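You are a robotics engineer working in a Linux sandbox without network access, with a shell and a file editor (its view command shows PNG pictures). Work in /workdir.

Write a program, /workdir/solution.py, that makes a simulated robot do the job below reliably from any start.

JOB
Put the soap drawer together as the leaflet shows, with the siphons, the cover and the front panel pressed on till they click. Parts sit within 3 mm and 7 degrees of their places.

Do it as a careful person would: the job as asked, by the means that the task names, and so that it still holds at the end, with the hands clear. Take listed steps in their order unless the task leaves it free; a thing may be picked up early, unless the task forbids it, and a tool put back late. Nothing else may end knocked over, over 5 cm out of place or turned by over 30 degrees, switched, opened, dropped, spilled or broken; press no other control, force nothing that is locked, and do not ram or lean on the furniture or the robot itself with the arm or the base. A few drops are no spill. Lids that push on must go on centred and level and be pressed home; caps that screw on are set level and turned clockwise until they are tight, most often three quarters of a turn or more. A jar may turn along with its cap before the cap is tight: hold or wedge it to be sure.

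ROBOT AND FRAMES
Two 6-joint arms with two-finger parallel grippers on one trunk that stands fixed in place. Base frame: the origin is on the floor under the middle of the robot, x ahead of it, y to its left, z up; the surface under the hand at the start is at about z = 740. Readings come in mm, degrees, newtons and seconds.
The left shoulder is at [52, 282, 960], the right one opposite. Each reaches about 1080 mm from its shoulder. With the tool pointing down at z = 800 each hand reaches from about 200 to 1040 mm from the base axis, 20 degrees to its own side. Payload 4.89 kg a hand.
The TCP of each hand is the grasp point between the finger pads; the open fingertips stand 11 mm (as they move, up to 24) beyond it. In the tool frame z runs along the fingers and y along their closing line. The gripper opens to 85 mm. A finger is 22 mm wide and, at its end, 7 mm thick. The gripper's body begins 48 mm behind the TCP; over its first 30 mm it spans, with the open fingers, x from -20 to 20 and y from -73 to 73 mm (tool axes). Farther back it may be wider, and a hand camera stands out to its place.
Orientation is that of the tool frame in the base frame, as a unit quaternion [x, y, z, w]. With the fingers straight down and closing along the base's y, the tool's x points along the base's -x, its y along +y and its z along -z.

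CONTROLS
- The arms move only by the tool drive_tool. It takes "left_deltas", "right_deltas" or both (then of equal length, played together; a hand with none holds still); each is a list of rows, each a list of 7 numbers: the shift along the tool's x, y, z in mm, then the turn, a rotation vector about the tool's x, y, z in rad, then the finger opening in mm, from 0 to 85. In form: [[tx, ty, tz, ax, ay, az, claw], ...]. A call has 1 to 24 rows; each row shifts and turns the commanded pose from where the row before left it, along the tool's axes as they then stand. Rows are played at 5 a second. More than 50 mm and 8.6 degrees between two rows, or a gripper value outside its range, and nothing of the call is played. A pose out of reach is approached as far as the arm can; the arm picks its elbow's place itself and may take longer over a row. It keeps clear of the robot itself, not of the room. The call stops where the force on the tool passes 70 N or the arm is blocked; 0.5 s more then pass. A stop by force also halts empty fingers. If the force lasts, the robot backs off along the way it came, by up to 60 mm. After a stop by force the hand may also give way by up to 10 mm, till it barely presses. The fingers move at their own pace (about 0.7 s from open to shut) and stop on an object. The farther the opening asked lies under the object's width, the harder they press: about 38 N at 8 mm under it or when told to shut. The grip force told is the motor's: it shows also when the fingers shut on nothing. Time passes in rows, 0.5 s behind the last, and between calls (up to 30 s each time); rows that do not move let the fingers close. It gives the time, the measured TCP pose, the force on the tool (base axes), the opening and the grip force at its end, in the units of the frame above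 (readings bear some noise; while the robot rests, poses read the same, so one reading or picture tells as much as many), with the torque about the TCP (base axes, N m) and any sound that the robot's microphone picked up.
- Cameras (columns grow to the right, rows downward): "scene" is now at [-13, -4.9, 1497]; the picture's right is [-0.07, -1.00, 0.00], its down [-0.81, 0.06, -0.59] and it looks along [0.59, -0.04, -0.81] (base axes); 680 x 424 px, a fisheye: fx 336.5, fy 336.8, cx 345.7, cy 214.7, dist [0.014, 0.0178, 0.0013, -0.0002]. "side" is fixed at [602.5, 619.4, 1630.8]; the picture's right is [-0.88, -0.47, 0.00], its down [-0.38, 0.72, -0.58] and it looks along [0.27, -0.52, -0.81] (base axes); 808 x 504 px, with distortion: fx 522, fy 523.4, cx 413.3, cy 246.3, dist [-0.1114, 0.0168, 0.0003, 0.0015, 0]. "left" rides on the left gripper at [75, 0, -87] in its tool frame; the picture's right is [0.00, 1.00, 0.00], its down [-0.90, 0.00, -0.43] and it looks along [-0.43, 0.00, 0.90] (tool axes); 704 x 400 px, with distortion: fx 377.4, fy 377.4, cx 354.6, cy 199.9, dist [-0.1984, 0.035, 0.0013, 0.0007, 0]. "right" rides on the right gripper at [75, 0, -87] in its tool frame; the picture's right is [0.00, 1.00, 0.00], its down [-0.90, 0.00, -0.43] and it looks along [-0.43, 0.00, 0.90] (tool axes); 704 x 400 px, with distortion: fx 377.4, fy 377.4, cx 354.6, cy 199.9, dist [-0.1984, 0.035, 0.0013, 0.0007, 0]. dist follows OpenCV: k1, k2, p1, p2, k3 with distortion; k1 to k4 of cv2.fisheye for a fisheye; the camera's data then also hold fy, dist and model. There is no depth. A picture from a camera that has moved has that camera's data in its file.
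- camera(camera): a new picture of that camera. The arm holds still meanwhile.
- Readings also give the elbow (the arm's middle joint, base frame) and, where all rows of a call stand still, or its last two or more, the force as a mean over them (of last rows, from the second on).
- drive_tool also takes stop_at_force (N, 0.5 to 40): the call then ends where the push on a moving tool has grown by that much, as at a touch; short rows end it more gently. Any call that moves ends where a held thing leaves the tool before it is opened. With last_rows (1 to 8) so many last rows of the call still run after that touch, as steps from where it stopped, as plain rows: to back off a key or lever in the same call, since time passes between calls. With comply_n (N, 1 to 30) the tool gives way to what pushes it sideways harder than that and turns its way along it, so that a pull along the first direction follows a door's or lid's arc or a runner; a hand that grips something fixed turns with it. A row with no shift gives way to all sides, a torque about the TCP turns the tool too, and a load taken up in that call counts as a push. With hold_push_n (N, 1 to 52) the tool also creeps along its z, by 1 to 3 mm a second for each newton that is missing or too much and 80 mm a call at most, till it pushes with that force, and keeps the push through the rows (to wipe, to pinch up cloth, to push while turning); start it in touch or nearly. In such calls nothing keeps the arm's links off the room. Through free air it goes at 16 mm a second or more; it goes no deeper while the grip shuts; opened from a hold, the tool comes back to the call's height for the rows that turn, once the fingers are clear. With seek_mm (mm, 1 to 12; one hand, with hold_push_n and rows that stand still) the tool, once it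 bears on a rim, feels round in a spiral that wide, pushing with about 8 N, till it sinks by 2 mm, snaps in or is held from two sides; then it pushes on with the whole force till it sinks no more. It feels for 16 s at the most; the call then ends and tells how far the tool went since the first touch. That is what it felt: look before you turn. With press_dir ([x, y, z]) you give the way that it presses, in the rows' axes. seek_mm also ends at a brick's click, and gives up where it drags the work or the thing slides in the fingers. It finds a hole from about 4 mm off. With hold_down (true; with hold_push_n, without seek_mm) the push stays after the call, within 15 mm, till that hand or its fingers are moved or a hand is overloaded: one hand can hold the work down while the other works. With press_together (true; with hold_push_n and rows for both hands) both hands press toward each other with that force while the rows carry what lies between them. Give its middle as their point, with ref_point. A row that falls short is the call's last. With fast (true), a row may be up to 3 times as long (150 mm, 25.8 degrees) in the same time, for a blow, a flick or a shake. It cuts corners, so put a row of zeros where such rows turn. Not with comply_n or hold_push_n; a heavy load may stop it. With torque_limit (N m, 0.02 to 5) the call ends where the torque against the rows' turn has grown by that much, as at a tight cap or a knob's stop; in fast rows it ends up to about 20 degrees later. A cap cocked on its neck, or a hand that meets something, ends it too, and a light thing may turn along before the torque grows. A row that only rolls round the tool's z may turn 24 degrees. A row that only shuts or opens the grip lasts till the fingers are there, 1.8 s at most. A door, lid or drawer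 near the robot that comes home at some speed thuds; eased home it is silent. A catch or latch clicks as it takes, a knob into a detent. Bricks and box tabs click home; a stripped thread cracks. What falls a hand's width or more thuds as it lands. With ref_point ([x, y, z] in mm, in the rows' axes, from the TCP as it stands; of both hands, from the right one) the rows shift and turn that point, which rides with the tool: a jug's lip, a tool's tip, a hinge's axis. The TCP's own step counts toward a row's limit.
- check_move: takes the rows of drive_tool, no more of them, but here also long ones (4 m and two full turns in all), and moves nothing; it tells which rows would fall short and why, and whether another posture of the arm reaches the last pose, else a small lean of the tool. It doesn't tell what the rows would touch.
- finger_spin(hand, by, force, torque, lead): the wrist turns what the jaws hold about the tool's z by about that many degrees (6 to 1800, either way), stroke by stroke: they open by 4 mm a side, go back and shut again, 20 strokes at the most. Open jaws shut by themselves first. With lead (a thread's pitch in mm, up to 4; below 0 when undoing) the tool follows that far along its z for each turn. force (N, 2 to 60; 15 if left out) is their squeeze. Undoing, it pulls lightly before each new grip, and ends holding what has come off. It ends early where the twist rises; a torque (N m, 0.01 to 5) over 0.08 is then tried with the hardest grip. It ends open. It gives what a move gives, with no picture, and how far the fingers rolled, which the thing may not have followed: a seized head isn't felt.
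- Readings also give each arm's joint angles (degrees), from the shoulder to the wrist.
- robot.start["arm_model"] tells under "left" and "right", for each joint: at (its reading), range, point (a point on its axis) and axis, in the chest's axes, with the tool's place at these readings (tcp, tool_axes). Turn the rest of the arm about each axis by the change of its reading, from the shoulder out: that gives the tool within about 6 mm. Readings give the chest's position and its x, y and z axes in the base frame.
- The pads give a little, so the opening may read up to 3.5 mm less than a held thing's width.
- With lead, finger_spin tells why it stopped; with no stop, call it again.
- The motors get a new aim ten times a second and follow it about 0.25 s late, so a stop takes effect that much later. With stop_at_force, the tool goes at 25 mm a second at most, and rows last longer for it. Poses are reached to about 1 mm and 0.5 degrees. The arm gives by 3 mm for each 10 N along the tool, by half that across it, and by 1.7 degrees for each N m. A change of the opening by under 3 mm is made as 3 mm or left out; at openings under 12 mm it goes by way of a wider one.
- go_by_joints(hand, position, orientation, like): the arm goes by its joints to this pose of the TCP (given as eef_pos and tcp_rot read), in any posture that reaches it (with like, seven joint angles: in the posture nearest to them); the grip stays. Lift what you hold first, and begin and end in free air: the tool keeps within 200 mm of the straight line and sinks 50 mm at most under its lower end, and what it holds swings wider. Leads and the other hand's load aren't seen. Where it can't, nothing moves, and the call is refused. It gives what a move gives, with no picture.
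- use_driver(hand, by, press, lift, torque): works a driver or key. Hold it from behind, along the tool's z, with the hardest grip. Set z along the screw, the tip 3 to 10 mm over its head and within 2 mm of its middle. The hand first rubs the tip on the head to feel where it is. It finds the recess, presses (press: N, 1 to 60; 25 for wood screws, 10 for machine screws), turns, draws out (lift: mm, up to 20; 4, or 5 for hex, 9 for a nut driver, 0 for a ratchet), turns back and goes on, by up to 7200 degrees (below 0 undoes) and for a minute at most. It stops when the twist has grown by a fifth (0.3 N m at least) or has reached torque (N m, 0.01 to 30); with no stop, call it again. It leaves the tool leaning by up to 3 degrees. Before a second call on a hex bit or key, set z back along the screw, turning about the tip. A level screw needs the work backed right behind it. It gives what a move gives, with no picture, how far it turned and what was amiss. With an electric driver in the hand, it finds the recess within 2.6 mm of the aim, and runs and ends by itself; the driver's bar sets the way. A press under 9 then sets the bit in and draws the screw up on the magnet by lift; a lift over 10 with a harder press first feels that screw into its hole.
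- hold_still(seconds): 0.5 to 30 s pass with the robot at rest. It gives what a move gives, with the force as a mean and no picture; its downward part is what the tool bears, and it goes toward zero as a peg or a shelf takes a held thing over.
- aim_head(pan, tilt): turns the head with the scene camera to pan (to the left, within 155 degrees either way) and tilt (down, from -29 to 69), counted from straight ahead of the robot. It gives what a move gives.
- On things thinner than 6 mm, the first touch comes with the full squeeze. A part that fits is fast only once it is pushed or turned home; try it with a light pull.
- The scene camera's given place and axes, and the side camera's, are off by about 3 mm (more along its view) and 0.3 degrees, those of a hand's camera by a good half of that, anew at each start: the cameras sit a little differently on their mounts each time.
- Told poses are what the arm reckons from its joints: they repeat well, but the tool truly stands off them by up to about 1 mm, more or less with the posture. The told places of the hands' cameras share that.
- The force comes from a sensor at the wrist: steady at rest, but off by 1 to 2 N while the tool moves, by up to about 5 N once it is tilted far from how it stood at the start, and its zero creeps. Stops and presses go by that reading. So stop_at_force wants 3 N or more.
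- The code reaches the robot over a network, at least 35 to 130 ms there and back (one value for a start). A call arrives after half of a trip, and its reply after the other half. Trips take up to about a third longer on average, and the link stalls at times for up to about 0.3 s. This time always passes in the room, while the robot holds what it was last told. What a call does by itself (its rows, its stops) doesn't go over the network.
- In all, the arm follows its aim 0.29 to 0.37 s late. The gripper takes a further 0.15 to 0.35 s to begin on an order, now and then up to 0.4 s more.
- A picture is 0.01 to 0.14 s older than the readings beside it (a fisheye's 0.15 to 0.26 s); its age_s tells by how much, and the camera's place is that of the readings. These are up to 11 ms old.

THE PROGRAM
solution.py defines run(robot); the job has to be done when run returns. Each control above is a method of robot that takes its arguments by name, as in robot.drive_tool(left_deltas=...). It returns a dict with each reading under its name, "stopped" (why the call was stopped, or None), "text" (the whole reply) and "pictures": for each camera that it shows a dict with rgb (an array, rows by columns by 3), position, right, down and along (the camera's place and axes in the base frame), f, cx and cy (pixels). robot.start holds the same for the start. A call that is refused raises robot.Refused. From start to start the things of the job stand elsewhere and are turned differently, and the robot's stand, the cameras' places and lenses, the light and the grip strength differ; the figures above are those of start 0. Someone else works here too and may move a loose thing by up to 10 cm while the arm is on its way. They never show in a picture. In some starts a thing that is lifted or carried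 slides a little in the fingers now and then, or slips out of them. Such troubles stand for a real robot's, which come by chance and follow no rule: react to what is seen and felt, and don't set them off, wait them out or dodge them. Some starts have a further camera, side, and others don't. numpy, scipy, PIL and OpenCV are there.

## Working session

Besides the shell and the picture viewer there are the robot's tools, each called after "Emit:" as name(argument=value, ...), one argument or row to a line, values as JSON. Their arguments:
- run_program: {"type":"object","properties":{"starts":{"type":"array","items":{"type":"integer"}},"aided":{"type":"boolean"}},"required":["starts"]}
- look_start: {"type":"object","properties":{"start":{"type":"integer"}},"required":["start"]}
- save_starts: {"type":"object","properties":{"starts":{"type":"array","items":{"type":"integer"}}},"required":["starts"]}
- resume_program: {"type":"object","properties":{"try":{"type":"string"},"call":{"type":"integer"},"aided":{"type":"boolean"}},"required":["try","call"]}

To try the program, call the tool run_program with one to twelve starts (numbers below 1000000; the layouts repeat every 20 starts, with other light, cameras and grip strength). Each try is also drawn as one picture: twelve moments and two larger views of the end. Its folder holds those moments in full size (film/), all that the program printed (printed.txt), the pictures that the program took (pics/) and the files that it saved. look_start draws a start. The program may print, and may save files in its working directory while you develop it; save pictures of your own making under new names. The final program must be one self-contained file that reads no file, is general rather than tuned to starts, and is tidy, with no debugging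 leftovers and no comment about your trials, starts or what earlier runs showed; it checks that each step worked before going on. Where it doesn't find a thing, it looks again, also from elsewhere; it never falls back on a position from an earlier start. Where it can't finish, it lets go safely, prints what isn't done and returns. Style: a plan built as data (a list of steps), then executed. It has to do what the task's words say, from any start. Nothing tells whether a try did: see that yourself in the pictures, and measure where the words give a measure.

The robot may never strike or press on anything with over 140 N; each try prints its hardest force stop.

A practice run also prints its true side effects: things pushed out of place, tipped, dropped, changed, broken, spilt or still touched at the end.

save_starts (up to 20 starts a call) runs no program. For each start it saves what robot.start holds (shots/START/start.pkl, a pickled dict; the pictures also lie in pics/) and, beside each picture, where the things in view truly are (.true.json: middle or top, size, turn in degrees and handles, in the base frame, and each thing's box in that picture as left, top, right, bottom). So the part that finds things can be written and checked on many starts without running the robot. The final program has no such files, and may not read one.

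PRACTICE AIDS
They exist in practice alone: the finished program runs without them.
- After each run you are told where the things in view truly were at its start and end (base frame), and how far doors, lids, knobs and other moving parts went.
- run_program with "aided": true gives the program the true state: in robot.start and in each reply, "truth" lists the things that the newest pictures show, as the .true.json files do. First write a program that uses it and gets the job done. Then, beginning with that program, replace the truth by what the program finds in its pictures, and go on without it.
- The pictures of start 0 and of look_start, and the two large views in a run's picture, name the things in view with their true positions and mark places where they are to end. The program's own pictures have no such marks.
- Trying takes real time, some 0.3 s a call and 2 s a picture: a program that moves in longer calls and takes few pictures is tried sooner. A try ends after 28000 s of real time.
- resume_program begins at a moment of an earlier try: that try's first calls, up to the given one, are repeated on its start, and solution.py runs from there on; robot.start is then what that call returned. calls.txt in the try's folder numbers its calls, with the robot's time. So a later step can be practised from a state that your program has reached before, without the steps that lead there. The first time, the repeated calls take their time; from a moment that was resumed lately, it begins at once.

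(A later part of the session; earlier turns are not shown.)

```bash
cd /workdir/dev; cat src/10_geometry.py src/20_models.py
```

```text
import functools
import itertools
from dataclasses import dataclass, field, replace

import cv2
import numpy as np
from scipy import ndimage
from scipy.spatial.transform import Rotation

# ----------------------------------------------------------------------------
# Poses (4 x 4 matrices, mm)
# ----------------------------------------------------------------------------

X, Y, Z = np.eye(3)
TABLE_Z = 740.0


def unit(v):
    return v / np.maximum(np.linalg.norm(v, axis=-1, keepdims=True), 1e-9)


def pose(rotation, position):
    T = np.eye(4)
    T[:3, :3], T[:3, 3] = rotation, position
    return T


def shift(*position):
    return pose(np.eye(3), np.ravel(position))


def turn(axis, degrees):
    return pose(cv2.Rodrigues(unit(np.asarray(axis, float)) * np.radians(degrees))[0], 0)


def twist(d):
    """The pose given by a shift (mm) and a rotation vector (degrees)."""
    return pose(cv2.Rodrigues(np.radians(d[3:]))[0], d[:3])


def untwist(T):
    return np.append(T[:3, 3], np.degrees(rotation_vector(T)))


def inverse(T):
    return pose(T[:3, :3].T, -T[:3, :3].T @ T[:3, 3])


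def carry(T, points):
    return np.asarray(points) @ T[:3, :3].T + T[:3, 3]


def placed(frames, balls):
    """Balls (x, y, z, radius) given in a frame, or in each of many frames, in the base frame."""
    result = np.insert(balls[:, :3], 3, 1, -1) @ np.swapaxes(frames, -1, -2)
    result[..., 3] = balls[:, 3]
    return result


def rotation_vector(T):
    return Rotation.from_matrix(T[:3, :3]).as_rotvec()


def angle_between(a, b):
    return float(np.degrees(np.arccos(np.clip(unit(a) @ unit(b), -1, 1))))


def turn_onto(a, b):
    """The smallest turn that takes direction a to direction b."""
    axis = np.cross(a, b)
    return turn(axis if np.linalg.norm(axis) > 1e-9 else X, angle_between(a, b))


def lengths_along(poses):
    """The way covered at each of a line of poses; a turn counts by its arc at a hand's length."""
    legs = np.linalg.norm(np.diff(poses, axis=0) * [140, 140, 140, 1], axis=(1, 2))
    return np.append(0, np.cumsum(legs))


def spread(low, high, step):
    """Middles of equal pieces, about one step long, that fill a range."""
    n = max(1, int(round((high - low) / step)))
    return low + (np.arange(n) + 0.5) * (high - low) / n


def in_batches(function, items, size=500):
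    """Apply an array function piece by piece, to spare memory."""
    return np.concatenate([function(piece) for piece in np.array_split(items, len(items) // size + 1)])


def patch(xs, ys, zs):
    return np.array(list(itertools.product(xs, ys, zs)), float)


class Shape:
    """A rigid body made of boxes (x0, x1, y0, y1, z0, z1) and of upright
    cylinders (x, y, radius, z0, z1)."""

    def __init__(self, boxes=(), cylinders=(), step=3.0):
        boxes = np.array(boxes, float).reshape(-1, 3, 2)
        self.low, self.high = boxes[..., 0], boxes[..., 1]
        self.cylinders = np.array(cylinders, float).reshape(-1, 5)
        self.step = step
        edges = np.array([*self._box_edges(), *self._round_edges()])
        point, a, b = edges.transpose(1, 0, 2)
        beside = [self.distance(point + 0.2 * d) for d in (a + b, a - b, b - a)]
        self.edges = edges[np.min(beside, axis=0) > 0.05]
        self.points = self.edges[:, 0]
        self.middle = (self.points.min(0) + self.points.max(0)) / 2
        self.half_size = self.points.max(0) - self.middle
        self.radius = np.linalg.norm(self.points - self.middle, axis=1).max()

    def _box_edges(self):
        axes = np.eye(3)
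        for ends in zip(self.low, self.high):
            for i, s, t in itertools.product(range(3), (0, 1), (0, 1)):
                j, k = (i + 1) % 3, (i + 2) % 3
                for v in spread(ends[0][i], ends[1][i], self.step):
                    point = v * axes[i] + ends[s][j] * axes[j] + ends[t][k] * axes[k]
                    yield point, (2 * s - 1) * axes[j], (2 * t - 1) * axes[k]

    def _round_edges(self):
        for x, y, radius, z0, z1 in self.cylinders:
            for a in spread(0, 2 * np.pi, self.step / radius):
                out = np.array([np.cos(a), np.sin(a), 0])
                yield [x, y, z0] + radius * out, out, -Z
                yield [x, y, z1] + radius * out, out, Z

    def beyond(self, points):
        """How far points lie outside the box round the whole body, along its axes."""
        return (np.abs(points - self.middle) - self.half_size).max(-1)

    def distance(self, points):
        """Signed distance of points from the body."""
        p = points[..., None, :]
        x, y, radius, z0, z1 = self.cylinders.T
        beyond_box = np.maximum(self.low - p, p - self.high)
        beyond_round = np.stack([np.hypot(p[..., 0] - x, p[..., 1] - y) - radius,
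                                 np.maximum(z0 - p[..., 2], p[..., 2] - z1)], -1)
        each = [np.linalg.norm(np.maximum(d, 0), axis=-1) + np.minimum(d.max(-1), 0)
                for d in (beyond_box, beyond_round)]
        return np.concatenate(each, -1).min(-1)

    def cuts(self, starts, ends):
        """Which of the segments pass through the body."""
        p, d = starts[:, None], (ends - starts)[:, None] + 1e-9
        t0, t1 = (self.low - p) / d, (self.high - p) / d
        enter, leave = np.minimum(t0, t1).max(-1), np.maximum(t0, t1).min(-1)
        hit = (np.maximum(enter, 0) < np.minimum(leave, 1)).any(-1)
        x, y, radius, z0, z1 = self.cylinders.T
        px, py, square = p[..., 0] - x, p[..., 1] - y, d[..., 0] ** 2 + d[..., 1] ** 2
        mid = -(px * d[..., 0] + py * d[..., 1]) / square
        half = np.sqrt(np.maximum(mid ** 2 - (px ** 2 + py ** 2 - radius ** 2) / square, 0))
        t0, t1 = (z0 - p[..., 2]) / d[..., 2], (z1 - p[..., 2]) / d[..., 2]
        enter = np.maximum(np.maximum(np.minimum(t0, t1), mid - half), 0)
        leave = np.minimum(np.minimum(np.maximum(t0, t1), mid + half), 1)
        return hit | (enter < leave).any(-1)

    def visible_edges(self, eye, up):
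        """Edge points that an eye sees: each with its direction, the way into its
        visible face, and whether it borders a top face or lies on the outline."""
        point, a, b = self.edges.transpose(1, 0, 2)
        to_eye = unit(eye - point)
        sees_a, sees_b = (a * to_eye).sum(1) > 0, (b * to_eye).sum(1) > 0
        take_a = (sees_a & (~sees_b | (a @ up > b @ up)))[:, None]
        face, inward = np.where(take_a, a, b), -np.where(take_a, b, a)
        rows = [np.column_stack([point, np.cross(a, b), inward, a + b, face @ up > 0.6,
                                 sees_a != sees_b])[sees_a | sees_b]]
        for x, y, radius, z0, z1 in self.cylinders:
            away = np.hypot(eye[0] - x, eye[1] - y)
            for side in (-1, 1) if away > 1.5 * radius else ():
                angle = np.arctan2(eye[1] - y, eye[0] - x) + side * np.arccos(radius / away)
                out = np.array([np.cos(angle), np.sin(angle), 0])
                rows.append([[*([x, y, z] + radius * out), *Z, *-out, *out, 0, 1]
                             for z in spread(z0, z1, self.step)])
        rows = np.vstack(rows)
        rows = rows[~self.cuts(rows[:, :3] + 0.3 * rows[:, 9:12], eye)]
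        outside = rows[:, :3] + 0.3 * rows[:, 9:12]
        outline = (rows[:, 13] > 0) & ~self.cuts(outside, 4 * outside - 3 * eye)
        return rows[:, :3], rows[:, 3:6], rows[:, 6:9], rows[:, 12] > 0, outline


def clearance(balls, obstacles, enough=40.0):
    """The least gap between each set of balls and the table or an obstacle (shape, pose)."""
    gaps = np.minimum(balls[..., 2] - balls[..., 3] - TABLE_Z, enough)
    for shape, T in obstacles:
        local = carry(inverse(T), balls[..., :3])
        near = shape.beyond(local) - balls[..., 3] < gaps
        gaps[near] = np.minimum(gaps[near], shape.distance(local[near]) - balls[near][:, 3])
    return gaps.min(-1)


def ball_gap(balls, others):
    """The least gap between each set of balls and other balls."""
    apart = np.linalg.norm(balls[..., None, :3] - others[:, :3], axis=-1)
    return (apart - balls[..., None, 3] - others[:, 3]).min((-1, -2))
# ----------------------------------------------------------------------------
# The gripper and its grasps
# ----------------------------------------------------------------------------

UPRIGHT = np.eye(4)
HALF_TURNS = np.array([UPRIGHT, turn(Z, 180)])
ALL_ROUND = np.array([turn(Z, a) for a in range(0, 360, 15)])


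@dataclass(eq=False)
class Grasp:
    pose: np.ndarray     # the tool in the thing's frame
    width: float
    cost: float
    spare: float = 12.0  # the fingers open this much wider than the thing
    glide: float = 0.0   # they find no room at the seat, and let go this far above it


def fingertip(gap):
    """How far the fingertips stand beyond the TCP at an opening."""
    return np.sqrt(57.5 ** 2 - (gap / 2 - 5.5) ** 2) - 33


def hand_balls(gap):
    """The gripper and its camera as balls (x, y, z, radius) in the tool frame."""
    y, tip = gap / 2, fingertip(gap)
    knuckle = np.array([0, 55 + 0.085 * gap, -63 - 0.28 * gap, 14])
    joint = np.array([0, y + 24, tip - 51, 12])
    finger = [(x, y + 3.5, tip - z, 4) for x in (-7.5, 0, 7.5) for z in (3.5, 11, 19, 27, 34)]
    finger += [(0, y + 9.5, tip - 17, 7), (0, y + 12, tip - 31, 10), joint, (joint + knuckle) / 2,
               knuckle, (0, 22, -68, 22)]
    for x in (-11, 11):
        finger += [(x, y + 8, tip - 45, 8), (x, y + 20, tip - 51, 7),
                   (x, y / 2 + 11, tip / 2 - 61, 9)]
    finger = np.array(finger, float)
    return np.vstack([finger, finger * [1, -1, 1, 1],
                      [(0, 0, -68, 21), (0, 0, -108, 42), (50, 0, -105, 14), (80, 0, -97, 25)]])


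def either_way(*leans):
    return sorted({sign * lean for lean in leans for sign in (-1, 1)})


SMALL_LEANS = either_way(0, 8, 15, 22, 30, 38, 45)


def pinches(frame, width, floor, bite, leans, cost=0.0):
    """Grasps that close along a frame's y and lean from its z. The fingertips reach bite
    beyond its z axis, and their lowest corner stays at the height floor."""
    return [Grasp(frame
                  @ shift(0, 0, floor + bite * np.cos(np.radians(lean))
                          + 11 * abs(np.sin(np.radians(lean))))
                  @ turn(Y, 180 + lean) @ shift(0, 0, bite - fingertip(width)), width, cost)
            for lean in leans]


@functools.cache
def makeshift_grasps(thing):
    """Pinches from all sides on each span of a thing, for when it lies awkwardly."""
    grasps = []
    for (middle, axis, width), angle, aside, bite in itertools.product(
            thing.spans, range(0, 360, 15), (-6, 0, 6), (-2, 3, 8)):
        tip = fingertip(width)
        T = shift(middle) @ turn_onto(Y, axis) @ turn(Y, angle) @ shift(aside, 0, bite - tip)
        pads = patch(range(-9, 10, 2), (1 - width / 2, width / 2 - 1), tip - np.arange(1, 20, 2))
        area = 4 * np.all(thing.shape.distance(carry(T, pads)).reshape(10, 2, 10) < 0, axis=1).sum()
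        hands = np.array([placed(T, hand_balls(width + spare)) for spare in (2, 7)])
        room_shut, room_open = (thing.shape.distance(hands[..., :3]) - hands[..., 3]).min(1)
        if area >= 20 and room_shut > -0.6:
            cost = 3 + 200 / area + abs(aside) / 6 + 8 * max(2 - room_open, 0)
            grasps += [Grasp(T @ flip, width, cost, 7.0) for flip in HALF_TURNS]
    return grasps


# ----------------------------------------------------------------------------
# The things of the job
# ----------------------------------------------------------------------------

TINTS = {"pale": (1, -2, 1), "grey": (-1, -1, 2), "blue": (-1, 0, 1), "yellow": (0.7, 0.3, -1),
         "wood": (1, -0.7, -0.3), "dark": (0, -1, 0)}


@dataclass(eq=False)
class Seat:
    pose: np.ndarray     # the part's place in the drawer
    entry: float         # the part is clear of the drawer this far above it
    mouth: float         # and meets its post or guide this far above it
    play: tuple          # by how much it may be off in x and y as it enters
    clicks: bool = True


@dataclass(eq=False)
class Thing:
    name: str
    colour: str
    shape: Shape
    rests: list           # the ways it can lie, each a pose on a table top at the origin
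    twins: np.ndarray = field(default_factory=lambda: UPRIGHT[None])  # its symmetries
    shading: float = 0.0  # weight of light and shade, beside colour, in finding its edges
    marks: tuple = ()     # (side, dark points, light points, contrast): they tell its sides apart
    grasps: tuple = ()
    spans: tuple = ()     # (middle, axis, width): where it has opposite faces
    safe_rests: int = 1   # so many of the first rests are fit to set it down in
    seat: Seat = None


def as_balls(thing, T, radius=0.0):
    points = thing.shape.points
    return np.insert(carry(T, points[::max(1, len(points) // 120)]), 3, radius, 1)


def resting(shape, rotation, height=0.0):
    points = carry(rotation, shape.points)
    return shift(*-carry(rotation, shape.middle)[:2], height - points[:, 2].min()) @ rotation


def make_drawer():
    walls = [(-110, 110, -56, 56, 0, 3.5), (-110, 110, -56, -53.5, 0, 55),
             (-110, 110, 53.5, 56, 0, 55), (-110, 110, -1.25, 1.25, 0, 55),
             (-110, -107.5, -56, 56, 0, 55), (107.5, 110, -56, 56, 0, 55),
             (-11.25, -8.75, 0, 56, 0, 55), (48.75, 51.25, 0, 56, 0, 35)]
    ribs = [(x, x + 3.5, y, y + 5, 0, 46) for x in (-36, -27.5) for y in (-53.5, -6.25)]
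    rail = [(110, 114, -12, 12, 0, 45), (114, 118, -22, 22, 0, 45), (115, 117, -19, 19, 45, 52)]
    shape = Shape(walls + ribs + rail, [(20, 27.4, 6, 0, 35), (79.5, 27.4, 4.5, 0, 35)])
    return Thing("drawer", "pale", shape, [UPRIGHT], shading=1.0,
                 grasps=[grasp for x in (-60, 15, 70) for flip in HALF_TURNS
                         for grasp in pinches(shift(x, 0, 0) @ flip, 2.5, 38, 14, SMALL_LEANS,
                                              abs(x) / 60)])


def make_flap():
    shape = Shape([(-2, 2, -25, 25, 0, 36.2), (-5.8, 5.8, -11.7, 11.7, 36.2, 49.8)], step=1.5)
    rests = [resting(shape, turn(Y, 84)), resting(shape, UPRIGHT, 6), resting(shape, UPRIGHT),
             resting(shape, turn(Y, 180))]
    lying = pinches(inverse(rests[0]) @ shift(24, 0, 0), 24, 1.8, 15, (0, 38, 45), 2.0)
    return Thing("flap", "blue", shape, rests, HALF_TURNS, shading=0.2,
                 grasps=pinches(turn(Z, 90), 12, 33, 12, SMALL_LEANS)
                 + [replace(grasp, pose=grasp.pose @ flip, glide=18.0)
                    for grasp in lying for flip in HALF_TURNS],
                 spans=[((0, 0, 43), X, 12), ((0, 0, 43), Y, 24), ((0, 0, 28), Y, 50),
                        ((0, 0, 10), Y, 50), ((0, 0, 25), Z, 50), ((0, 0, 8), X, 4),
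                        ((0, 17, 8), X, 4), ((0, 19, 27), X, 4)],
                 seat=Seat(shift(-30, -27.4, 3.5), 51.5, 49, (3, 1), clicks=False))


def make_siphon(colour, radius, post_x):
    shape = Shape(cylinders=[(0, 0, radius, 0, 27), (0, 0, 16, 27, 30), (0, 0, 7, 30, 46)],
                  step=1.5)
    lying = 90 - np.degrees(np.arctan2(16 - radius, 27))
    rests = [resting(shape, turn(Y, a)) for a in (0, lying, 119, 180)]
    return Thing(colour + " siphon", colour, shape, rests, ALL_ROUND,
                 grasps=pinches(UPRIGHT, 14, 31.5, 9, either_way(*SMALL_LEANS, 52, 60, 68, 76, 90))
                 + pinches(turn(Y, 180), 2 * radius, -25, 6, either_way(45, 60, 75, 90), 0.5),
                 spans=[((0, 0, 41), Y, 14), ((0, 0, 28.5), Y, 32), ((0, 0, 8), Y, 2 * radius),
                        ((0, 0, 23), Z, 46)],
                 safe_rests=2, seat=Seat(shift(post_x, 27.4, 7), 48, 28, (1.6, 1.6)))


def make_cover():
    shape = Shape([(-60.5, 60.5, 16, 28.5, 6, 9), (-60.5, 60.5, -28.5, -16, 6, 9),
                   (-60.5, -47, -16, 16, 6, 9), (47, 60.5, -16, 16, 6, 9),
                   (-16, 16, -16, 16, 6, 9), (-7, 7, -15, 15, 9, 23),
                   (-56, 56, 22.5, 25, 0, 6), (-56, 56, -25, -22.5, 0, 6)], step=2)
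    return Thing("cover", "grey", shape, [UPRIGHT, resting(shape, turn(Y, 180))], HALF_TURNS,
                 shading=0.5,
                 grasps=pinches(turn(Z, 90), 14, 10.5, 10, SMALL_LEANS)
                 + pinches(UPRIGHT, 30, 10.5, 10, SMALL_LEANS, 1.0),
                 spans=[((0, 0, 17), X, 14), ((0, 0, 17), Y, 30), ((0, 0, 7.5), Y, 57),
                        ((45, 0, 7.5), Y, 57), ((54, 0, 7.5), Z, 3), ((25, 22, 4.5), Z, 9),
                        ((0, 0, 7.5), X, 32), ((53.75, 0, 7.5), X, 13.5), ((31, 22.25, 7), Y, 12.5)],
                 seat=Seat(shift(49.4, 27.4, 49.3), 6, 6, (1.6, 1.6)))


def make_panel():
    shape = Shape([(-11.8, 11.8, -75, 75, 0, 72)], step=2.5)
    rests = [resting(shape, r) for r in (UPRIGHT, turn(X, 90), turn(X, -90), turn(Y, -90),
                                         turn(Y, 90), turn(X, 180))]
    grasps, wide_leans = [], either_way(0, 20, 35, 45, 55)
    for flip in turn(Z, 90) @ HALF_TURNS:
        grasps += pinches(shift(0, -14, 0) @ flip, 23.6, 57.5, 9, either_way(0, 8, 15, 22, 30))
        grasps += pinches(flip, 23.6, 40, 16, wide_leans)
        for flat, along in itertools.product(rests[3:5], (-30, 0, 30)):
            grasps += pinches(inverse(flat) @ flip @ shift(along, 0, 0), 72, 3, 8, wide_leans,
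                              abs(along) / 100)
    across = range(-44, 45, 4)
    round_groove = [patch([-12.2], (-44, -36, -28, 28, 36, 44), (15, 25)),
                    patch([-12.2], (-10, 0, 10), (55, 62, 68))]
    marks = [(X, patch([12.2], across, (15, 20, 25)), patch([12.2], across, (42, 65)), 0.6),
             (-X, patch([-12.2], range(-13, 14, 2), (5, 12, 19)), np.vstack(round_groove), 0.3)]
    spans = [((0, y, z), X, 23.6) for y in (-62, -30, 30, 62) for z in (12, 60)]
    return Thing("front panel", "pale", shape, rests, shading=1.0, marks=marks, grasps=grasps,
                 spans=spans + [((0, y, 36), Z, 72) for y in (-60, -30, 30, 60)], safe_rests=5,
                 seat=Seat(shift(122.9, 0, 0), 57, 50, (1, 3)))


DRAWER, FLAP, COVER, PANEL = make_drawer(), make_flap(), make_cover(), make_panel()
BLUE_SIPHON, YELLOW_SIPHON = make_siphon("blue", 10.2, 20), make_siphon("yellow", 8.8, 79.5)
BLOCK = Thing("slotted block", "wood",
              Shape([(-30, -3, -35, 35, 0, 18), (3, 30, -35, 35, 0, 18), (-3, 3, -35, 35, 0, 6)]),
              [UPRIGHT], HALF_TURNS)
LEAFLET = Thing("leaflet", "pale", Shape([(-210, 210, -148, 148, -3, 0)], step=8),
                [shift(0, 0, 133) @ turn(X, 63)], shading=1.0)
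OPEN_PADS = Thing("finger pads", "dark", Shape([(-9.6, 9.6, 42, 45.1, -28, 9.3),
                                                (-9.6, 9.6, -45.1, -42, -28, 9.3)], step=1), [])
THINGS = (LEAFLET, DRAWER, PANEL, COVER, BLOCK, FLAP, BLUE_SIPHON, YELLOW_SIPHON)
```

```bash
cd /workdir/dev; cat src/30_view.py src/40_search.py
```

```text
# ----------------------------------------------------------------------------
# Pictures, and fitting the models to them
# ----------------------------------------------------------------------------

def sample(image, pixels, outside=None):
    """An image's values at an array of (column, row) places."""
    flat = pixels.reshape(-1, 2).astype(np.float32)
    grid = np.resize(flat, (len(flat) // 1000 + 1, 1000, 2))
    border = cv2.BORDER_REPLICATE if outside is None else cv2.BORDER_CONSTANT
    values = cv2.remap(image, grid, None, cv2.INTER_LINEAR, borderMode=border,
                       borderValue=outside or 0)
    channels = image.shape[2:]
    return values.reshape(-1, *channels)[:len(flat)].reshape(pixels.shape[:-1] + channels)


def told_camera(picture):
    u, _, v = np.linalg.svd([picture["right"], picture["down"], picture["along"]])
    return pose((u @ v).T, picture["position"])


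class View:
    """One picture: its camera, its colour classes and what the robot hides in it."""

    def __init__(self, picture, camera=None, robot_balls=(), table_hue=None):
        camera = told_camera(picture) if camera is None else camera
        self.eye, self.axes = camera[:3, 3], camera[:3, :3].T
        self.focal = np.array([picture["f"], picture.get("fy", picture["f"])])
        self.centre = np.array([picture["cx"], picture["cy"]]) - 0.5
        self.lens = np.append(picture.get("dist", []), np.zeros(5))[:5]
        self.fisheye = picture.get("model") == "fisheye"
        self.rgb = np.asarray(picture["rgb"], np.float32)
        self._classify(table_hue)
        self._draw_robot(np.reshape(robot_balls, (-1, 4)))

    def project(self, points):
        q = (points - self.eye) @ self.axes.T
        xy = q[..., :2] / np.maximum(q[..., 2:], 1.0)
        square = (xy ** 2).sum(-1, keepdims=True) + 1e-12
        if self.fisheye:
            angle = np.arctan(np.sqrt(square))
            xy = xy / np.sqrt(square) * angle * np.polyval([*self.lens[3::-1], 1], angle ** 2)
        else:
            k1, k2, p1, p2, k3 = self.lens
            square, skew = np.minimum(square, 3.0), np.array([p2, p1])
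            xy = (xy * (np.polyval([k3, k2, k1, 1], square) + 2 * (xy @ skew)[..., None])
                  + square * skew)
        return xy * self.focal + self.centre

    def _classify(self, table_hue):
        """Soft masks of the colours, each judged against the table's own hue."""
        logs = np.log(cv2.GaussianBlur(self.rgb, (0, 0), 0.8) + 8)
        level = logs.mean(-1)
        hue = logs - level[..., None]
        if table_hue is None:
            pixels = self.project(patch(range(450, 950, 10), range(-400, 400, 10), [TABLE_Z]))
            lit = sample(level, pixels, 0) > np.percentile(level, 25)
            table_hue = np.median(sample(hue, pixels[lit]), axis=0)
        self.table_hue = table_hue
        hue -= table_hue
        self.table = np.abs(hue).max(-1) < 0.035
        self.level = level - np.median(level[self.table] if self.table.any() else level)
        r, g, b = hue.transpose(2, 0, 1)
        classes = {
            "pale": ((r + b) / 2 - g + 0.05 * self.level - 0.025) / 0.06
                    - np.maximum(np.abs(r - b) - 0.18, 0) * 12,
            "grey": np.min([b - r - 0.035, (0.25 - b + r) / 2, b - g - 0.08], axis=0) / 0.035,
            "blue": (b - r - 0.25) / 0.25,
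            "yellow": (g - b - 0.2) / 0.2,
            "wood": np.minimum((r - b - 0.1) / 0.12, (0.4 - g + b) / 0.1),
        }
        self.classes = {name: np.clip(value, 0, 1) for name, value in classes.items()}

    def _draw_robot(self, balls):
        self.free_range = np.full(self.level.shape, 1e4, np.float32)
        depth = (balls[:, :3] - self.eye) @ self.axes[2]
        reach = np.linalg.norm(balls[:, :3] - self.eye, axis=1)
        shown = (depth > 0.45 * reach) & (reach > 1.5 * balls[:, 3])
        ring = np.linspace(0, 2 * np.pi, 12, endpoint=False)[:, None]
        for i in sorted(np.flatnonzero(shown), key=lambda i: balls[i, 3] - reach[i]):
            ray = unit(balls[i, :3] - self.eye)
            u = unit(np.cross(ray, self.axes[1]))
            rim = balls[i, :3] + balls[i, 3] * (np.cos(ring) * u + np.sin(ring) * np.cross(ray, u))
            cv2.fillConvexPoly(self.free_range, np.rint(self.project(rim)).astype(np.int32),
                               float(reach[i] - balls[i, 3]))
        self.free_range = cv2.erode(self.free_range, np.ones((5, 5), np.uint8))

    def sees(self, points, covers=()):
        """Which points lie in the picture, behind neither the robot nor a cover (shape, pose)."""
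        seen = (sample(self.free_range, self.project(points), 0)
                > np.linalg.norm(points - self.eye, axis=-1))
        for shape, T in covers:
            seen &= ~shape.cuts(carry(inverse(T), points), carry(inverse(T), self.eye))
        return seen


def edge_profiles(thing, T, frame, view, covers, offsets):
    """Across each visible edge point of a thing: how much each pixel offset looks like
    that edge, and how far the point moves with each of the six motions in the frame and
    with the swelling that blur gives to an outline."""
    to_thing = inverse(T)
    point, along, inward, top, outline = thing.shape.visible_edges(carry(to_thing, view.eye),
                                                                  to_thing[:3, 2])
    used = view.sees(carry(T, point), covers) & (outline | (top & (thing.shading > 0)))
    point, top, outline = carry(T, point[used]), top[used, None], outline[used, None]
    pixel = view.project(point)

    def moved(by):
        return view.project(point + by) - pixel

    tangent = unit(moved(0.1 * along[used] @ T[:3, :3].T))
    normal = tangent[:, ::-1] * [1, -1]
    normal *= -np.sign((normal * moved(0.1 * inward[used] @ T[:3, :3].T)).sum(1, keepdims=True))
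    axes = frame[:3, :3].T
    motions = [*axes, *(np.radians(np.cross(axis, point - frame[:3, 3])) for axis in axes)]
    slopes = np.column_stack([*(10 * (moved(0.1 * m) * normal).sum(1) for m in motions),
                              np.ones(len(point))])

    line = pixel[:, None] + offsets[:, None] * normal[:, None]
    colour = np.mean([sample(view.rgb, line + side * tangent[:, None])
                      for side in (-2, -1, 0, 1, 2)], axis=0)
    fall = -ndimage.gaussian_filter1d(colour, 1.3, axis=1, order=1, mode="nearest")
    fall *= 40 / (colour.mean((1, 2), keepdims=True) + 30)
    lighter = fall.mean(-1)
    shading = np.where(top, lighter, 0.5 * np.abs(lighter))
    tinted = outline * (fall @ TINTS[thing.colour])
    return np.maximum(thing.shading * np.maximum(shading, 0) + tinted, 0), slopes, normal


@dataclass
class Fit:
    pose: np.ndarray
    support: float = 0.0  # share of the visible edge points that the pictures bear out
    weakest: float = 0.0  # the same for edges of the direction that is borne out least
    points: int = 1       # how many edge points are visible
    merit: float = 0.0    # the support together with all other signs

    def shows(self, thing):
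        return self.support > 0.55 and self.weakest > (0.5 if thing is DRAWER else 0.25)


def fit(thing, guess, views, frame, doubt, covers=(), reaches=(14, 6, 4, 4)):
    """Fit a thing's edges to pictures. doubt gives the standard errors of the guess:
    three shifts (mm) and three turns (degrees) in the frame."""
    doubt, d = np.append(doubt, 0.4), np.zeros(7)
    in_frame = inverse(frame) @ guess
    for reach in reaches:
        offsets = np.arange(-reach, reach + 0.1, 0.5)
        found = [edge_profiles(thing, frame @ twist(d[:6]) @ in_frame, frame @ shift(d[:3]), view,
                               covers, offsets) for view in views]
        response, slopes, normals = (np.vstack(each) for each in zip(*found))
        if len(response) < 12:
            return Fit(guess)
        strength = response / (response + 0.6)
        step = np.zeros(7)
        if reach > 8:
            tries = np.random.default_rng(0).normal(size=(4000, 7)) * doubt
            tries *= np.linspace(0, 1, len(tries))[:, None] ** 0.3
            some = slice(None, None, len(slopes) // 800 + 1)
            blurred = ndimage.gaussian_filter1d(ndimage.maximum_filter1d(strength[some], 3), 3.0)
            index = np.clip(np.rint((tries @ slopes[some].T + reach) * 2), 0, len(offsets) - 1)
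            score = blurred[np.arange(len(blurred)), index.astype(int)].mean(1)
            step = tries[np.argmax(score - 0.002 * ((tries / doubt) ** 2).sum(1))]
        before, here, after = response[:, :-2], response[:, 1:-1], response[:, 2:]
        peak = (here > before) & (here >= after) & (here > 0.15)
        place = offsets[1:-1] + peak * 0.25 * (after - before) / np.maximum(
            2 * here - before - after, 1e-6)
        strength = strength[:, 1:-1] * peak
        for width in np.geomspace(min(reach / 3, 2.5), 0.8, 6):
            near = np.exp(-0.5 * ((place - (slopes @ step)[:, None]) / width) ** 2)
            weight = strength ** 2 * near
            weight /= weight.sum(1, keepdims=True) + 0.08
            weight /= width ** 2 * max(1.0, len(slopes) / 150)
            matrix = slopes.T @ (slopes * weight.sum(1, keepdims=True)) + np.diag(doubt ** -2)
            step = np.linalg.solve(matrix, slopes.T @ (weight * place).sum(1) - d / doubt ** 2)
        d += step
    agrees = np.abs(place - (slopes @ step)[:, None]) < 1.3
    borne = np.minimum((strength * agrees).max(1) / 0.4, 1)
    ways = np.radians(range(0, 180, 15))
    facing = (normals @ [np.cos(ways), np.sin(ways)]) ** 4 + 0.01
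    return Fit(frame @ twist(d[:6]) @ in_frame, borne.sum() / max(len(borne), 20 * len(views)),
               (borne @ facing / facing.sum(0)).min(), len(borne))


def fit_resting(thing, guess, views, covers, point=None):
    """Fit a thing that keeps the height and tilt of a guess. The result is truest at a given
    point of the thing, which is put where its line of sight meets that height."""
    point = thing.shape.middle if point is None else point
    before, tilt = carry(guess, point), 0.6 if thing.shape.radius < 50 else 0.2
    result = fit(thing, guess, views, shift(carry(guess, thing.shape.middle)),
                 (4, 4, 1, tilt, tilt, min(7, 500 / thing.shape.radius)), covers)
    after = carry(result.pose, point)
    sight = unit(after - np.mean([view.eye for view in views], axis=0))
    after += sight * (before - after)[2] / min(sight[2], -0.75)
    yaw = untwist(result.pose @ inverse(guess))[5]
    return replace(result, pose=shift(*after[:2], before[2]) @ turn(Z, yaw) @ shift(-before) @ guess)


def fit_held(thing, guess, view, pads):
    """Fit a thing between the finger pads, where it may have sunk or swung under its weight."""
    frame = pads @ turn(Y, np.degrees(np.arctan2(-pads[2, 0], -pads[2, 2])))
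    lever = abs(carry(inverse(frame) @ guess, thing.shape.middle)[0])
    slid = fit(thing, guess, [view], frame, (0.1, 0.5, 3, 0.3, 0.1 + lever / 8, 0.5),
               reaches=(20, 10, 4, 4))
    knocked = fit(thing, guess, [view], frame, (3, 0.5, 4, 0.3, 8, 0.5), reaches=(40, 20, 10, 4, 4))
    return knocked if slid.support < min(0.65, knocked.support - 0.15) else slid
# ----------------------------------------------------------------------------
# Finding a thing anywhere on the table
# ----------------------------------------------------------------------------

CELL = 4.0
GRID = np.stack(np.meshgrid(np.arange(400, 1250, CELL), np.arange(-620, 620, CELL), [TABLE_Z],
                            indexing="ij"), -1)[:, :, 0]


def probes(thing, rest):
    """Points that show the colour of a resting thing, and points beside it that do not."""
    if thing is LEAFLET:
        across, up = range(-200, 201, 20), (-125, -70, -15)
        return (carry(rest, patch(across, (*up, 120), [0])),
                np.vstack([carry(rest, patch((-230, -224, -218, 218, 224, 230), up, [0])),
                           patch(across, [-76], [0])]))
    top = carry(rest, thing.shape.points)[:, 2].max()
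    span = np.arange(-thing.shape.radius // CELL - 4, thing.shape.radius // CELL + 5) * CELL
    inner, outer = [], []
    for share in (0.35, 0.6, 0.87):
        layer = patch(span, span, [share * top])
        inside = thing.shape.distance(carry(inverse(rest), layer)).reshape(len(span), -1) < 2
        if thing is DRAWER:
            inside = ndimage.binary_fill_holes(inside)
        away = ndimage.distance_transform_edt(~inside).ravel()
        inner.append(layer[away == 0])
        outer.append(layer[(away > 1.2) & (away < 4)])
    return np.vstack(inner), np.vstack(outer)


def marks_seen(thing, T, views, covers):
    """How well the light and dark patches of a thing agree with a pose: from -1 to 1."""
    total, weights = 0.0, 0.03
    for (side, *patches, contrast), view in itertools.product(thing.marks, views):
        facing = unit(carry(inverse(T), view.eye) - patches[0].mean(0)) @ side
        dark, light = (sample(view.level, view.project(points))[view.sees(points, covers)]
                       for points in (carry(T, each) for each in patches))
        if facing > 0.2 and min(len(dark), len(light)) > 10:
            total += facing ** 2 * np.clip(2 * (light.mean() - dark.mean()) / contrast - 0.6, -1, 1)
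            weights += facing ** 2
    return total / weights


def diverse(thing, poses, count):
    """The first poses of a list that each differ clearly from those before them."""
    corners = thing.shape.middle + np.vstack([np.diag(thing.shape.half_size), 0 * Z])
    marks = np.insert(corners, 3, 1, 1) @ np.swapaxes(poses[:, None] @ thing.twins, -1, -2)
    chosen, left = [], np.arange(len(poses))
    while len(left) and len(chosen) < count:
        chosen.append(poses[left[0]])
        left = left[np.linalg.norm(marks[left] - marks[left[0], 0], axis=-1).max(-1).min(-1) > 7]
    return chosen


def levelled(thing, T):
    """A pose, made exact if it is nearly one in which the thing rests on the table."""
    rests = (np.array(thing.rests)[:, None] @ thing.twins).reshape(-1, 4, 4)
    middle, ups = carry(T, thing.shape.middle), rests[:, 2, :3] @ T[:3, :3].T
    heights = TABLE_Z + rests[:, 2] @ np.append(thing.shape.middle, 1)
    off = np.hypot(heights - middle[2], 0.7 * thing.shape.radius * np.linalg.norm(ups - Z, axis=1))
    k = off.argmin()
    if off[k] > 4.5:
        return T
    return shift(*middle[:2], heights[k]) @ turn_onto(ups[k], Z) @ shift(-middle) @ T


def bare_share(thing, T, view):
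    """At what share of a thing's edge points a picture shows nothing but table."""
    bare = cv2.blur(np.float32(view.table), (7, 7))
    return np.mean(sample(bare, view.project(carry(T, thing.shape.points)), 0) > 0.85)


class Tumbler:
    """Breeds random poses of a thing, each set onto a relief, by how well they fill a volume
    of cells that show its colour."""

    def __init__(self, thing, relief, volume):
        self.thing, self.relief, self.volume = thing, relief, volume
        self.random = np.random.default_rng(0)
        shape = thing.shape
        cloud = shape.middle + self.random.uniform(-1, 1, (20000, 3)) * (shape.half_size + 12)
        away = shape.distance(cloud)
        self.probes = np.vstack([cloud[(away < 0) & (away > -3)][:90],
                                 cloud[(away > 3) & (away < 10)][:90]])
        self.weights = np.repeat([1 / 90, -0.8 / 90], 90)

    @staticmethod
    def _cells(poses, points):
        return (points @ np.swapaxes(poses[..., :3, :3], -1, -2) + poses[..., None, :3, 3]
                - GRID[0, 0]) / CELL

    @staticmethod
    def _read(grid, cells):
        index = np.moveaxis(np.int32(cells + 0.5), -1, 0)
        return grid.ravel()[np.ravel_multi_index(index, grid.shape, mode="clip")]

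    def score(self, poses):
        return self._read(self.volume, self._cells(poses, self.probes)) @ self.weights

    def _sunk(self, poses):
        cells = self._cells(poses, as_balls(self.thing, UPRIGHT)[:, :3])
        return (self._read(self.relief, 2 * cells[..., :2]) - CELL * cells[..., 2]).max(1)

    def _settled(self, turns, middles):
        poses = np.tile(UPRIGHT, (len(turns), 1, 1))
        poses[:, :3, :3], poses[:, :3, 3] = turns, middles - turns @ self.thing.shape.middle
        poses[:, 2, 3] += in_batches(self._sunk, poses) + 1
        return poses, in_batches(self.score, poses)

    def likely_poses(self, point):
        shape, random = self.thing.shape, self.random
        near = np.linalg.norm((GRID - point)[..., :2], axis=-1) < 160
        odds = ndimage.gaussian_filter((self.volume ** 4).sum(-1), shape.radius / CELL / 3) + 1e-6
        middles = random.choice(GRID[near], 30000, p=odds[near] / odds[near].sum())
        turns = Rotation.from_quat(random.normal(size=(len(middles), 4)))
        poses, scores = self._settled(turns.as_matrix(), middles)
        for count, stride in np.geomspace((8000, 7), (400, 0.7), 90):
            best = np.argsort(-scores)[:int(count)]
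            poses, scores = poses[best], scores[best]
            middles = random.normal(poses[:, :3] @ np.append(shape.middle, 1), stride)
            turns = Rotation.from_rotvec(random.normal(0 * middles, 1.5 * stride / shape.radius))
            others, other_scores = self._settled(turns.as_matrix() @ poses[:, :3, :3], middles)
            better = other_scores > scores
            poses[better], scores[better] = others[better], other_scores[better]
        return diverse(self.thing, poses[np.argsort(-scores)], 12)


class Finder:
    """Searches a set of views. What has been found hides its share of each picture."""

    def __init__(self, views, found=()):
        self.views, self.found = views, dict(found)

    @property
    def covers(self):
        return [(thing.shape, T) for thing, T in self.found.items()]

    def table(self):
        green = np.any([sample(np.float32(view.table), view.project(GRID), 0) > 0.5
                        for view in self.views], axis=0)
        patches, _ = ndimage.label(ndimage.binary_opening(green, iterations=5))
        largest = patches == np.bincount(patches[patches > 0], minlength=1).argmax()
        return cv2.fillConvexPoly(np.zeros(green.shape, np.uint8),
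                                  cv2.convexHull(cv2.findNonZero(np.uint8(largest))), 1)

    def _align_on(self, thing, T):
        """Shift the cameras a little, so that all of them show a thing in the same place."""
        for view in self.views:
            alone = fit(thing, T, [view], T, (3, 3, 1, 0.01, 0.01, 0.3))
            if alone.shows(thing):
                view.eye = view.eye + T[:3, 3] - alone.pose[:3, 3]

    def _occupancy(self, colour, height):
        """How surely each cell at a height shows a colour in all views that see it."""
        cells = GRID + height * Z
        least, count = np.ones(cells.shape[:2], np.float32), 0
        for view in self.views:
            pixels = view.project(cells)
            seen = sample(view.free_range, pixels, 0) > 5e3
            for thing, T in self.found.items():
                outline = cv2.convexHull(np.int32(view.project(carry(T, thing.shape.points))))
                area = cv2.fillConvexPoly(np.zeros(view.level.shape, np.uint8), outline, 1)
                within = seen & (sample(cv2.dilate(area, None, iterations=2), pixels) > 0)
                seen[within] = thing.colour != colour and view.sees(cells[within], [(thing.shape, T)])
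            least = np.minimum(least, np.where(seen, sample(view.classes[colour], pixels), 1))
            count = count + seen
        return least * np.array([0.2, 0.75, 1], np.float32)[np.minimum(count, 2)]

    def _guesses(self, thing):
        """For each rest, the places and headings on the table where its probes score best."""
        layers, allowed = {}, self.table > 0
        if LEAFLET in self.found:
            across, _, before = carry(inverse(self.found[LEAFLET]), GRID).transpose(2, 0, 1)
            allowed &= (np.abs(across) > 250) | (before > 0)
        for rest in thing.rests:
            inner, outer = probes(thing, rest)
            points = np.vstack([inner, outer]) / CELL
            weights = np.repeat([1 / len(inner), -0.8 / len(outer)], [len(inner), len(outer)])
            half = int(np.hypot(*points.T[:2]).max()) + 2
            row, column, level = np.rint(points + [half, half, 0]).astype(int).T
            kernels = np.zeros((level.max() + 1, 2 * half + 1, 2 * half + 1), np.float32)
            np.add.at(kernels, (level, row, column), weights)
            for k in set(level) - set(layers):
                layers[k] = self._occupancy(thing.colour, k * CELL)
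            yaws, scores = spread(0, 360, min(10, 800 / thing.shape.radius)), []
            for yaw in yaws:
                spin = cv2.getRotationMatrix2D((half, half), yaw, 1)
                scores.append(sum(
                    cv2.filter2D(layers[k], -1, cv2.warpAffine(kernels[k], spin, kernels[k].shape),
                                 borderType=cv2.BORDER_CONSTANT) for k in set(level)))
            score, best_yaw = np.max(scores, 0) * allowed, yaws[np.argmax(scores, 0)]
            for _ in range(3):
                at = np.unravel_index(score.argmax(), score.shape)
                yield score[at], shift(GRID[at]) @ turn(Z, best_yaw[at]), rest
                score[np.linalg.norm(GRID - GRID[at], axis=-1) < thing.shape.radius] = -1

    def _rated(self, thing, result, score):
        overlap = max(-clearance(as_balls(thing, result.pose), self.covers) - 3, 0)
        marks = marks_seen(thing, result.pose, self.views, self.covers)
        return replace(result, merit=result.support + 0.5 * (score + marks) - 0.05 * overlap)

    def find_resting(self, thing):
        """The likeliest fit of a thing that rests on the table."""
        guesses, tried = list(self._guesses(thing)), []
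        least = max(guess[0] for guess in guesses) - 0.25
        for yaws in ((0, 180), (-40, -20, 20, 40, 90, 160, 200)):
            for (score, stand, rest), yaw in itertools.product(guesses, yaws):
                if score >= least:
                    result = fit_resting(thing, stand @ turn(Z, yaw) @ rest, self.views, self.covers)
                    tried.append(self._rated(thing, result, score))
            best = max(tried, key=lambda each: each.merit)
            if best.weakest > 0.7:
                break
        return best

    def survey(self, known, fitted):
        """The poses of all loose things; first come those that are still where they were."""
        kept = {thing: fit_resting(thing, T, self.views, [(other.shape, known[other])
                                                          for other in known if other is not thing])
                for thing, T in known.items()}
        kept = {thing: result for thing, result in kept.items()
                if result.shows(thing) and result.weakest > 0.5}
        for thing in sorted(THINGS, key=lambda thing: thing not in kept):
            if thing not in fitted:
                result = kept.get(thing) or self.find_resting(thing)
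                if thing is DRAWER:
                    self._align_on(DRAWER, result.pose)
                    result = fit_resting(DRAWER, result.pose, self.views, self.covers)
                if result.shows(thing):
                    self.found[thing] = result.pose
            if thing is DRAWER and DRAWER in self.found:
                self.found.update({part: result.pose @ part.seat.pose for part in fitted})
        return {thing: T for thing, T in self.found.items() if thing not in fitted}

    def _relief(self):
        """The height of what has been found, over cells half as wide as those of the grid."""
        relief = np.zeros(2 * np.array(GRID.shape[:2]), np.float32)
        for shape, T in self.covers:
            points = carry(T, shape.points) - GRID[0, 0]
            cells = np.clip(np.rint(2 * points[:, :2] / CELL), 0, np.subtract(relief.shape, 1))
            np.maximum.at(relief, tuple(cells.astype(int).T), points[:, 2])
        return cv2.morphologyEx(relief, cv2.MORPH_CLOSE, np.ones((3, 3), np.uint8))

    def find_tumbled(self, thing, point, hints):
        """The likeliest fit of a thing that lies anyhow near a point, even in or on the drawer."""
        drawer = fit_resting(DRAWER, self.found[DRAWER], self.views, ())
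        if drawer.shows(DRAWER) and DRAWER.shape.beyond(carry(inverse(drawer.pose), point)) < 40:
            self.found[DRAWER] = drawer.pose
            self._align_on(DRAWER, drawer.pose)
        shape = thing.shape
        tumbler = Tumbler(thing, self._relief(), np.dstack(
            [self._occupancy(thing.colour, z) for z in np.arange(0, 70 + shape.radius, CELL)]))

        def tried(guess):
            result = Fit(guess)
            for _ in range(2):
                middle = shift(carry(result.pose, shape.middle))
                result = fit(thing, result.pose, self.views, middle,
                             np.repeat([3, 200 / shape.radius], 3), self.covers)
            return self._rated(thing, result, tumbler.score(result.pose))

        best = max(map(tried, [*hints, *tumbler.likely_poses(point)]), key=lambda each: each.merit)
        pivot = shift(shape.points.mean(0))
        flipped = [tried(best.pose @ pivot @ turn(axis, 180) @ inverse(pivot)) for axis in (X, Y, Z)]
        return max([best, *flipped], key=lambda each: (each.merit - 0.5) * each.points)
```

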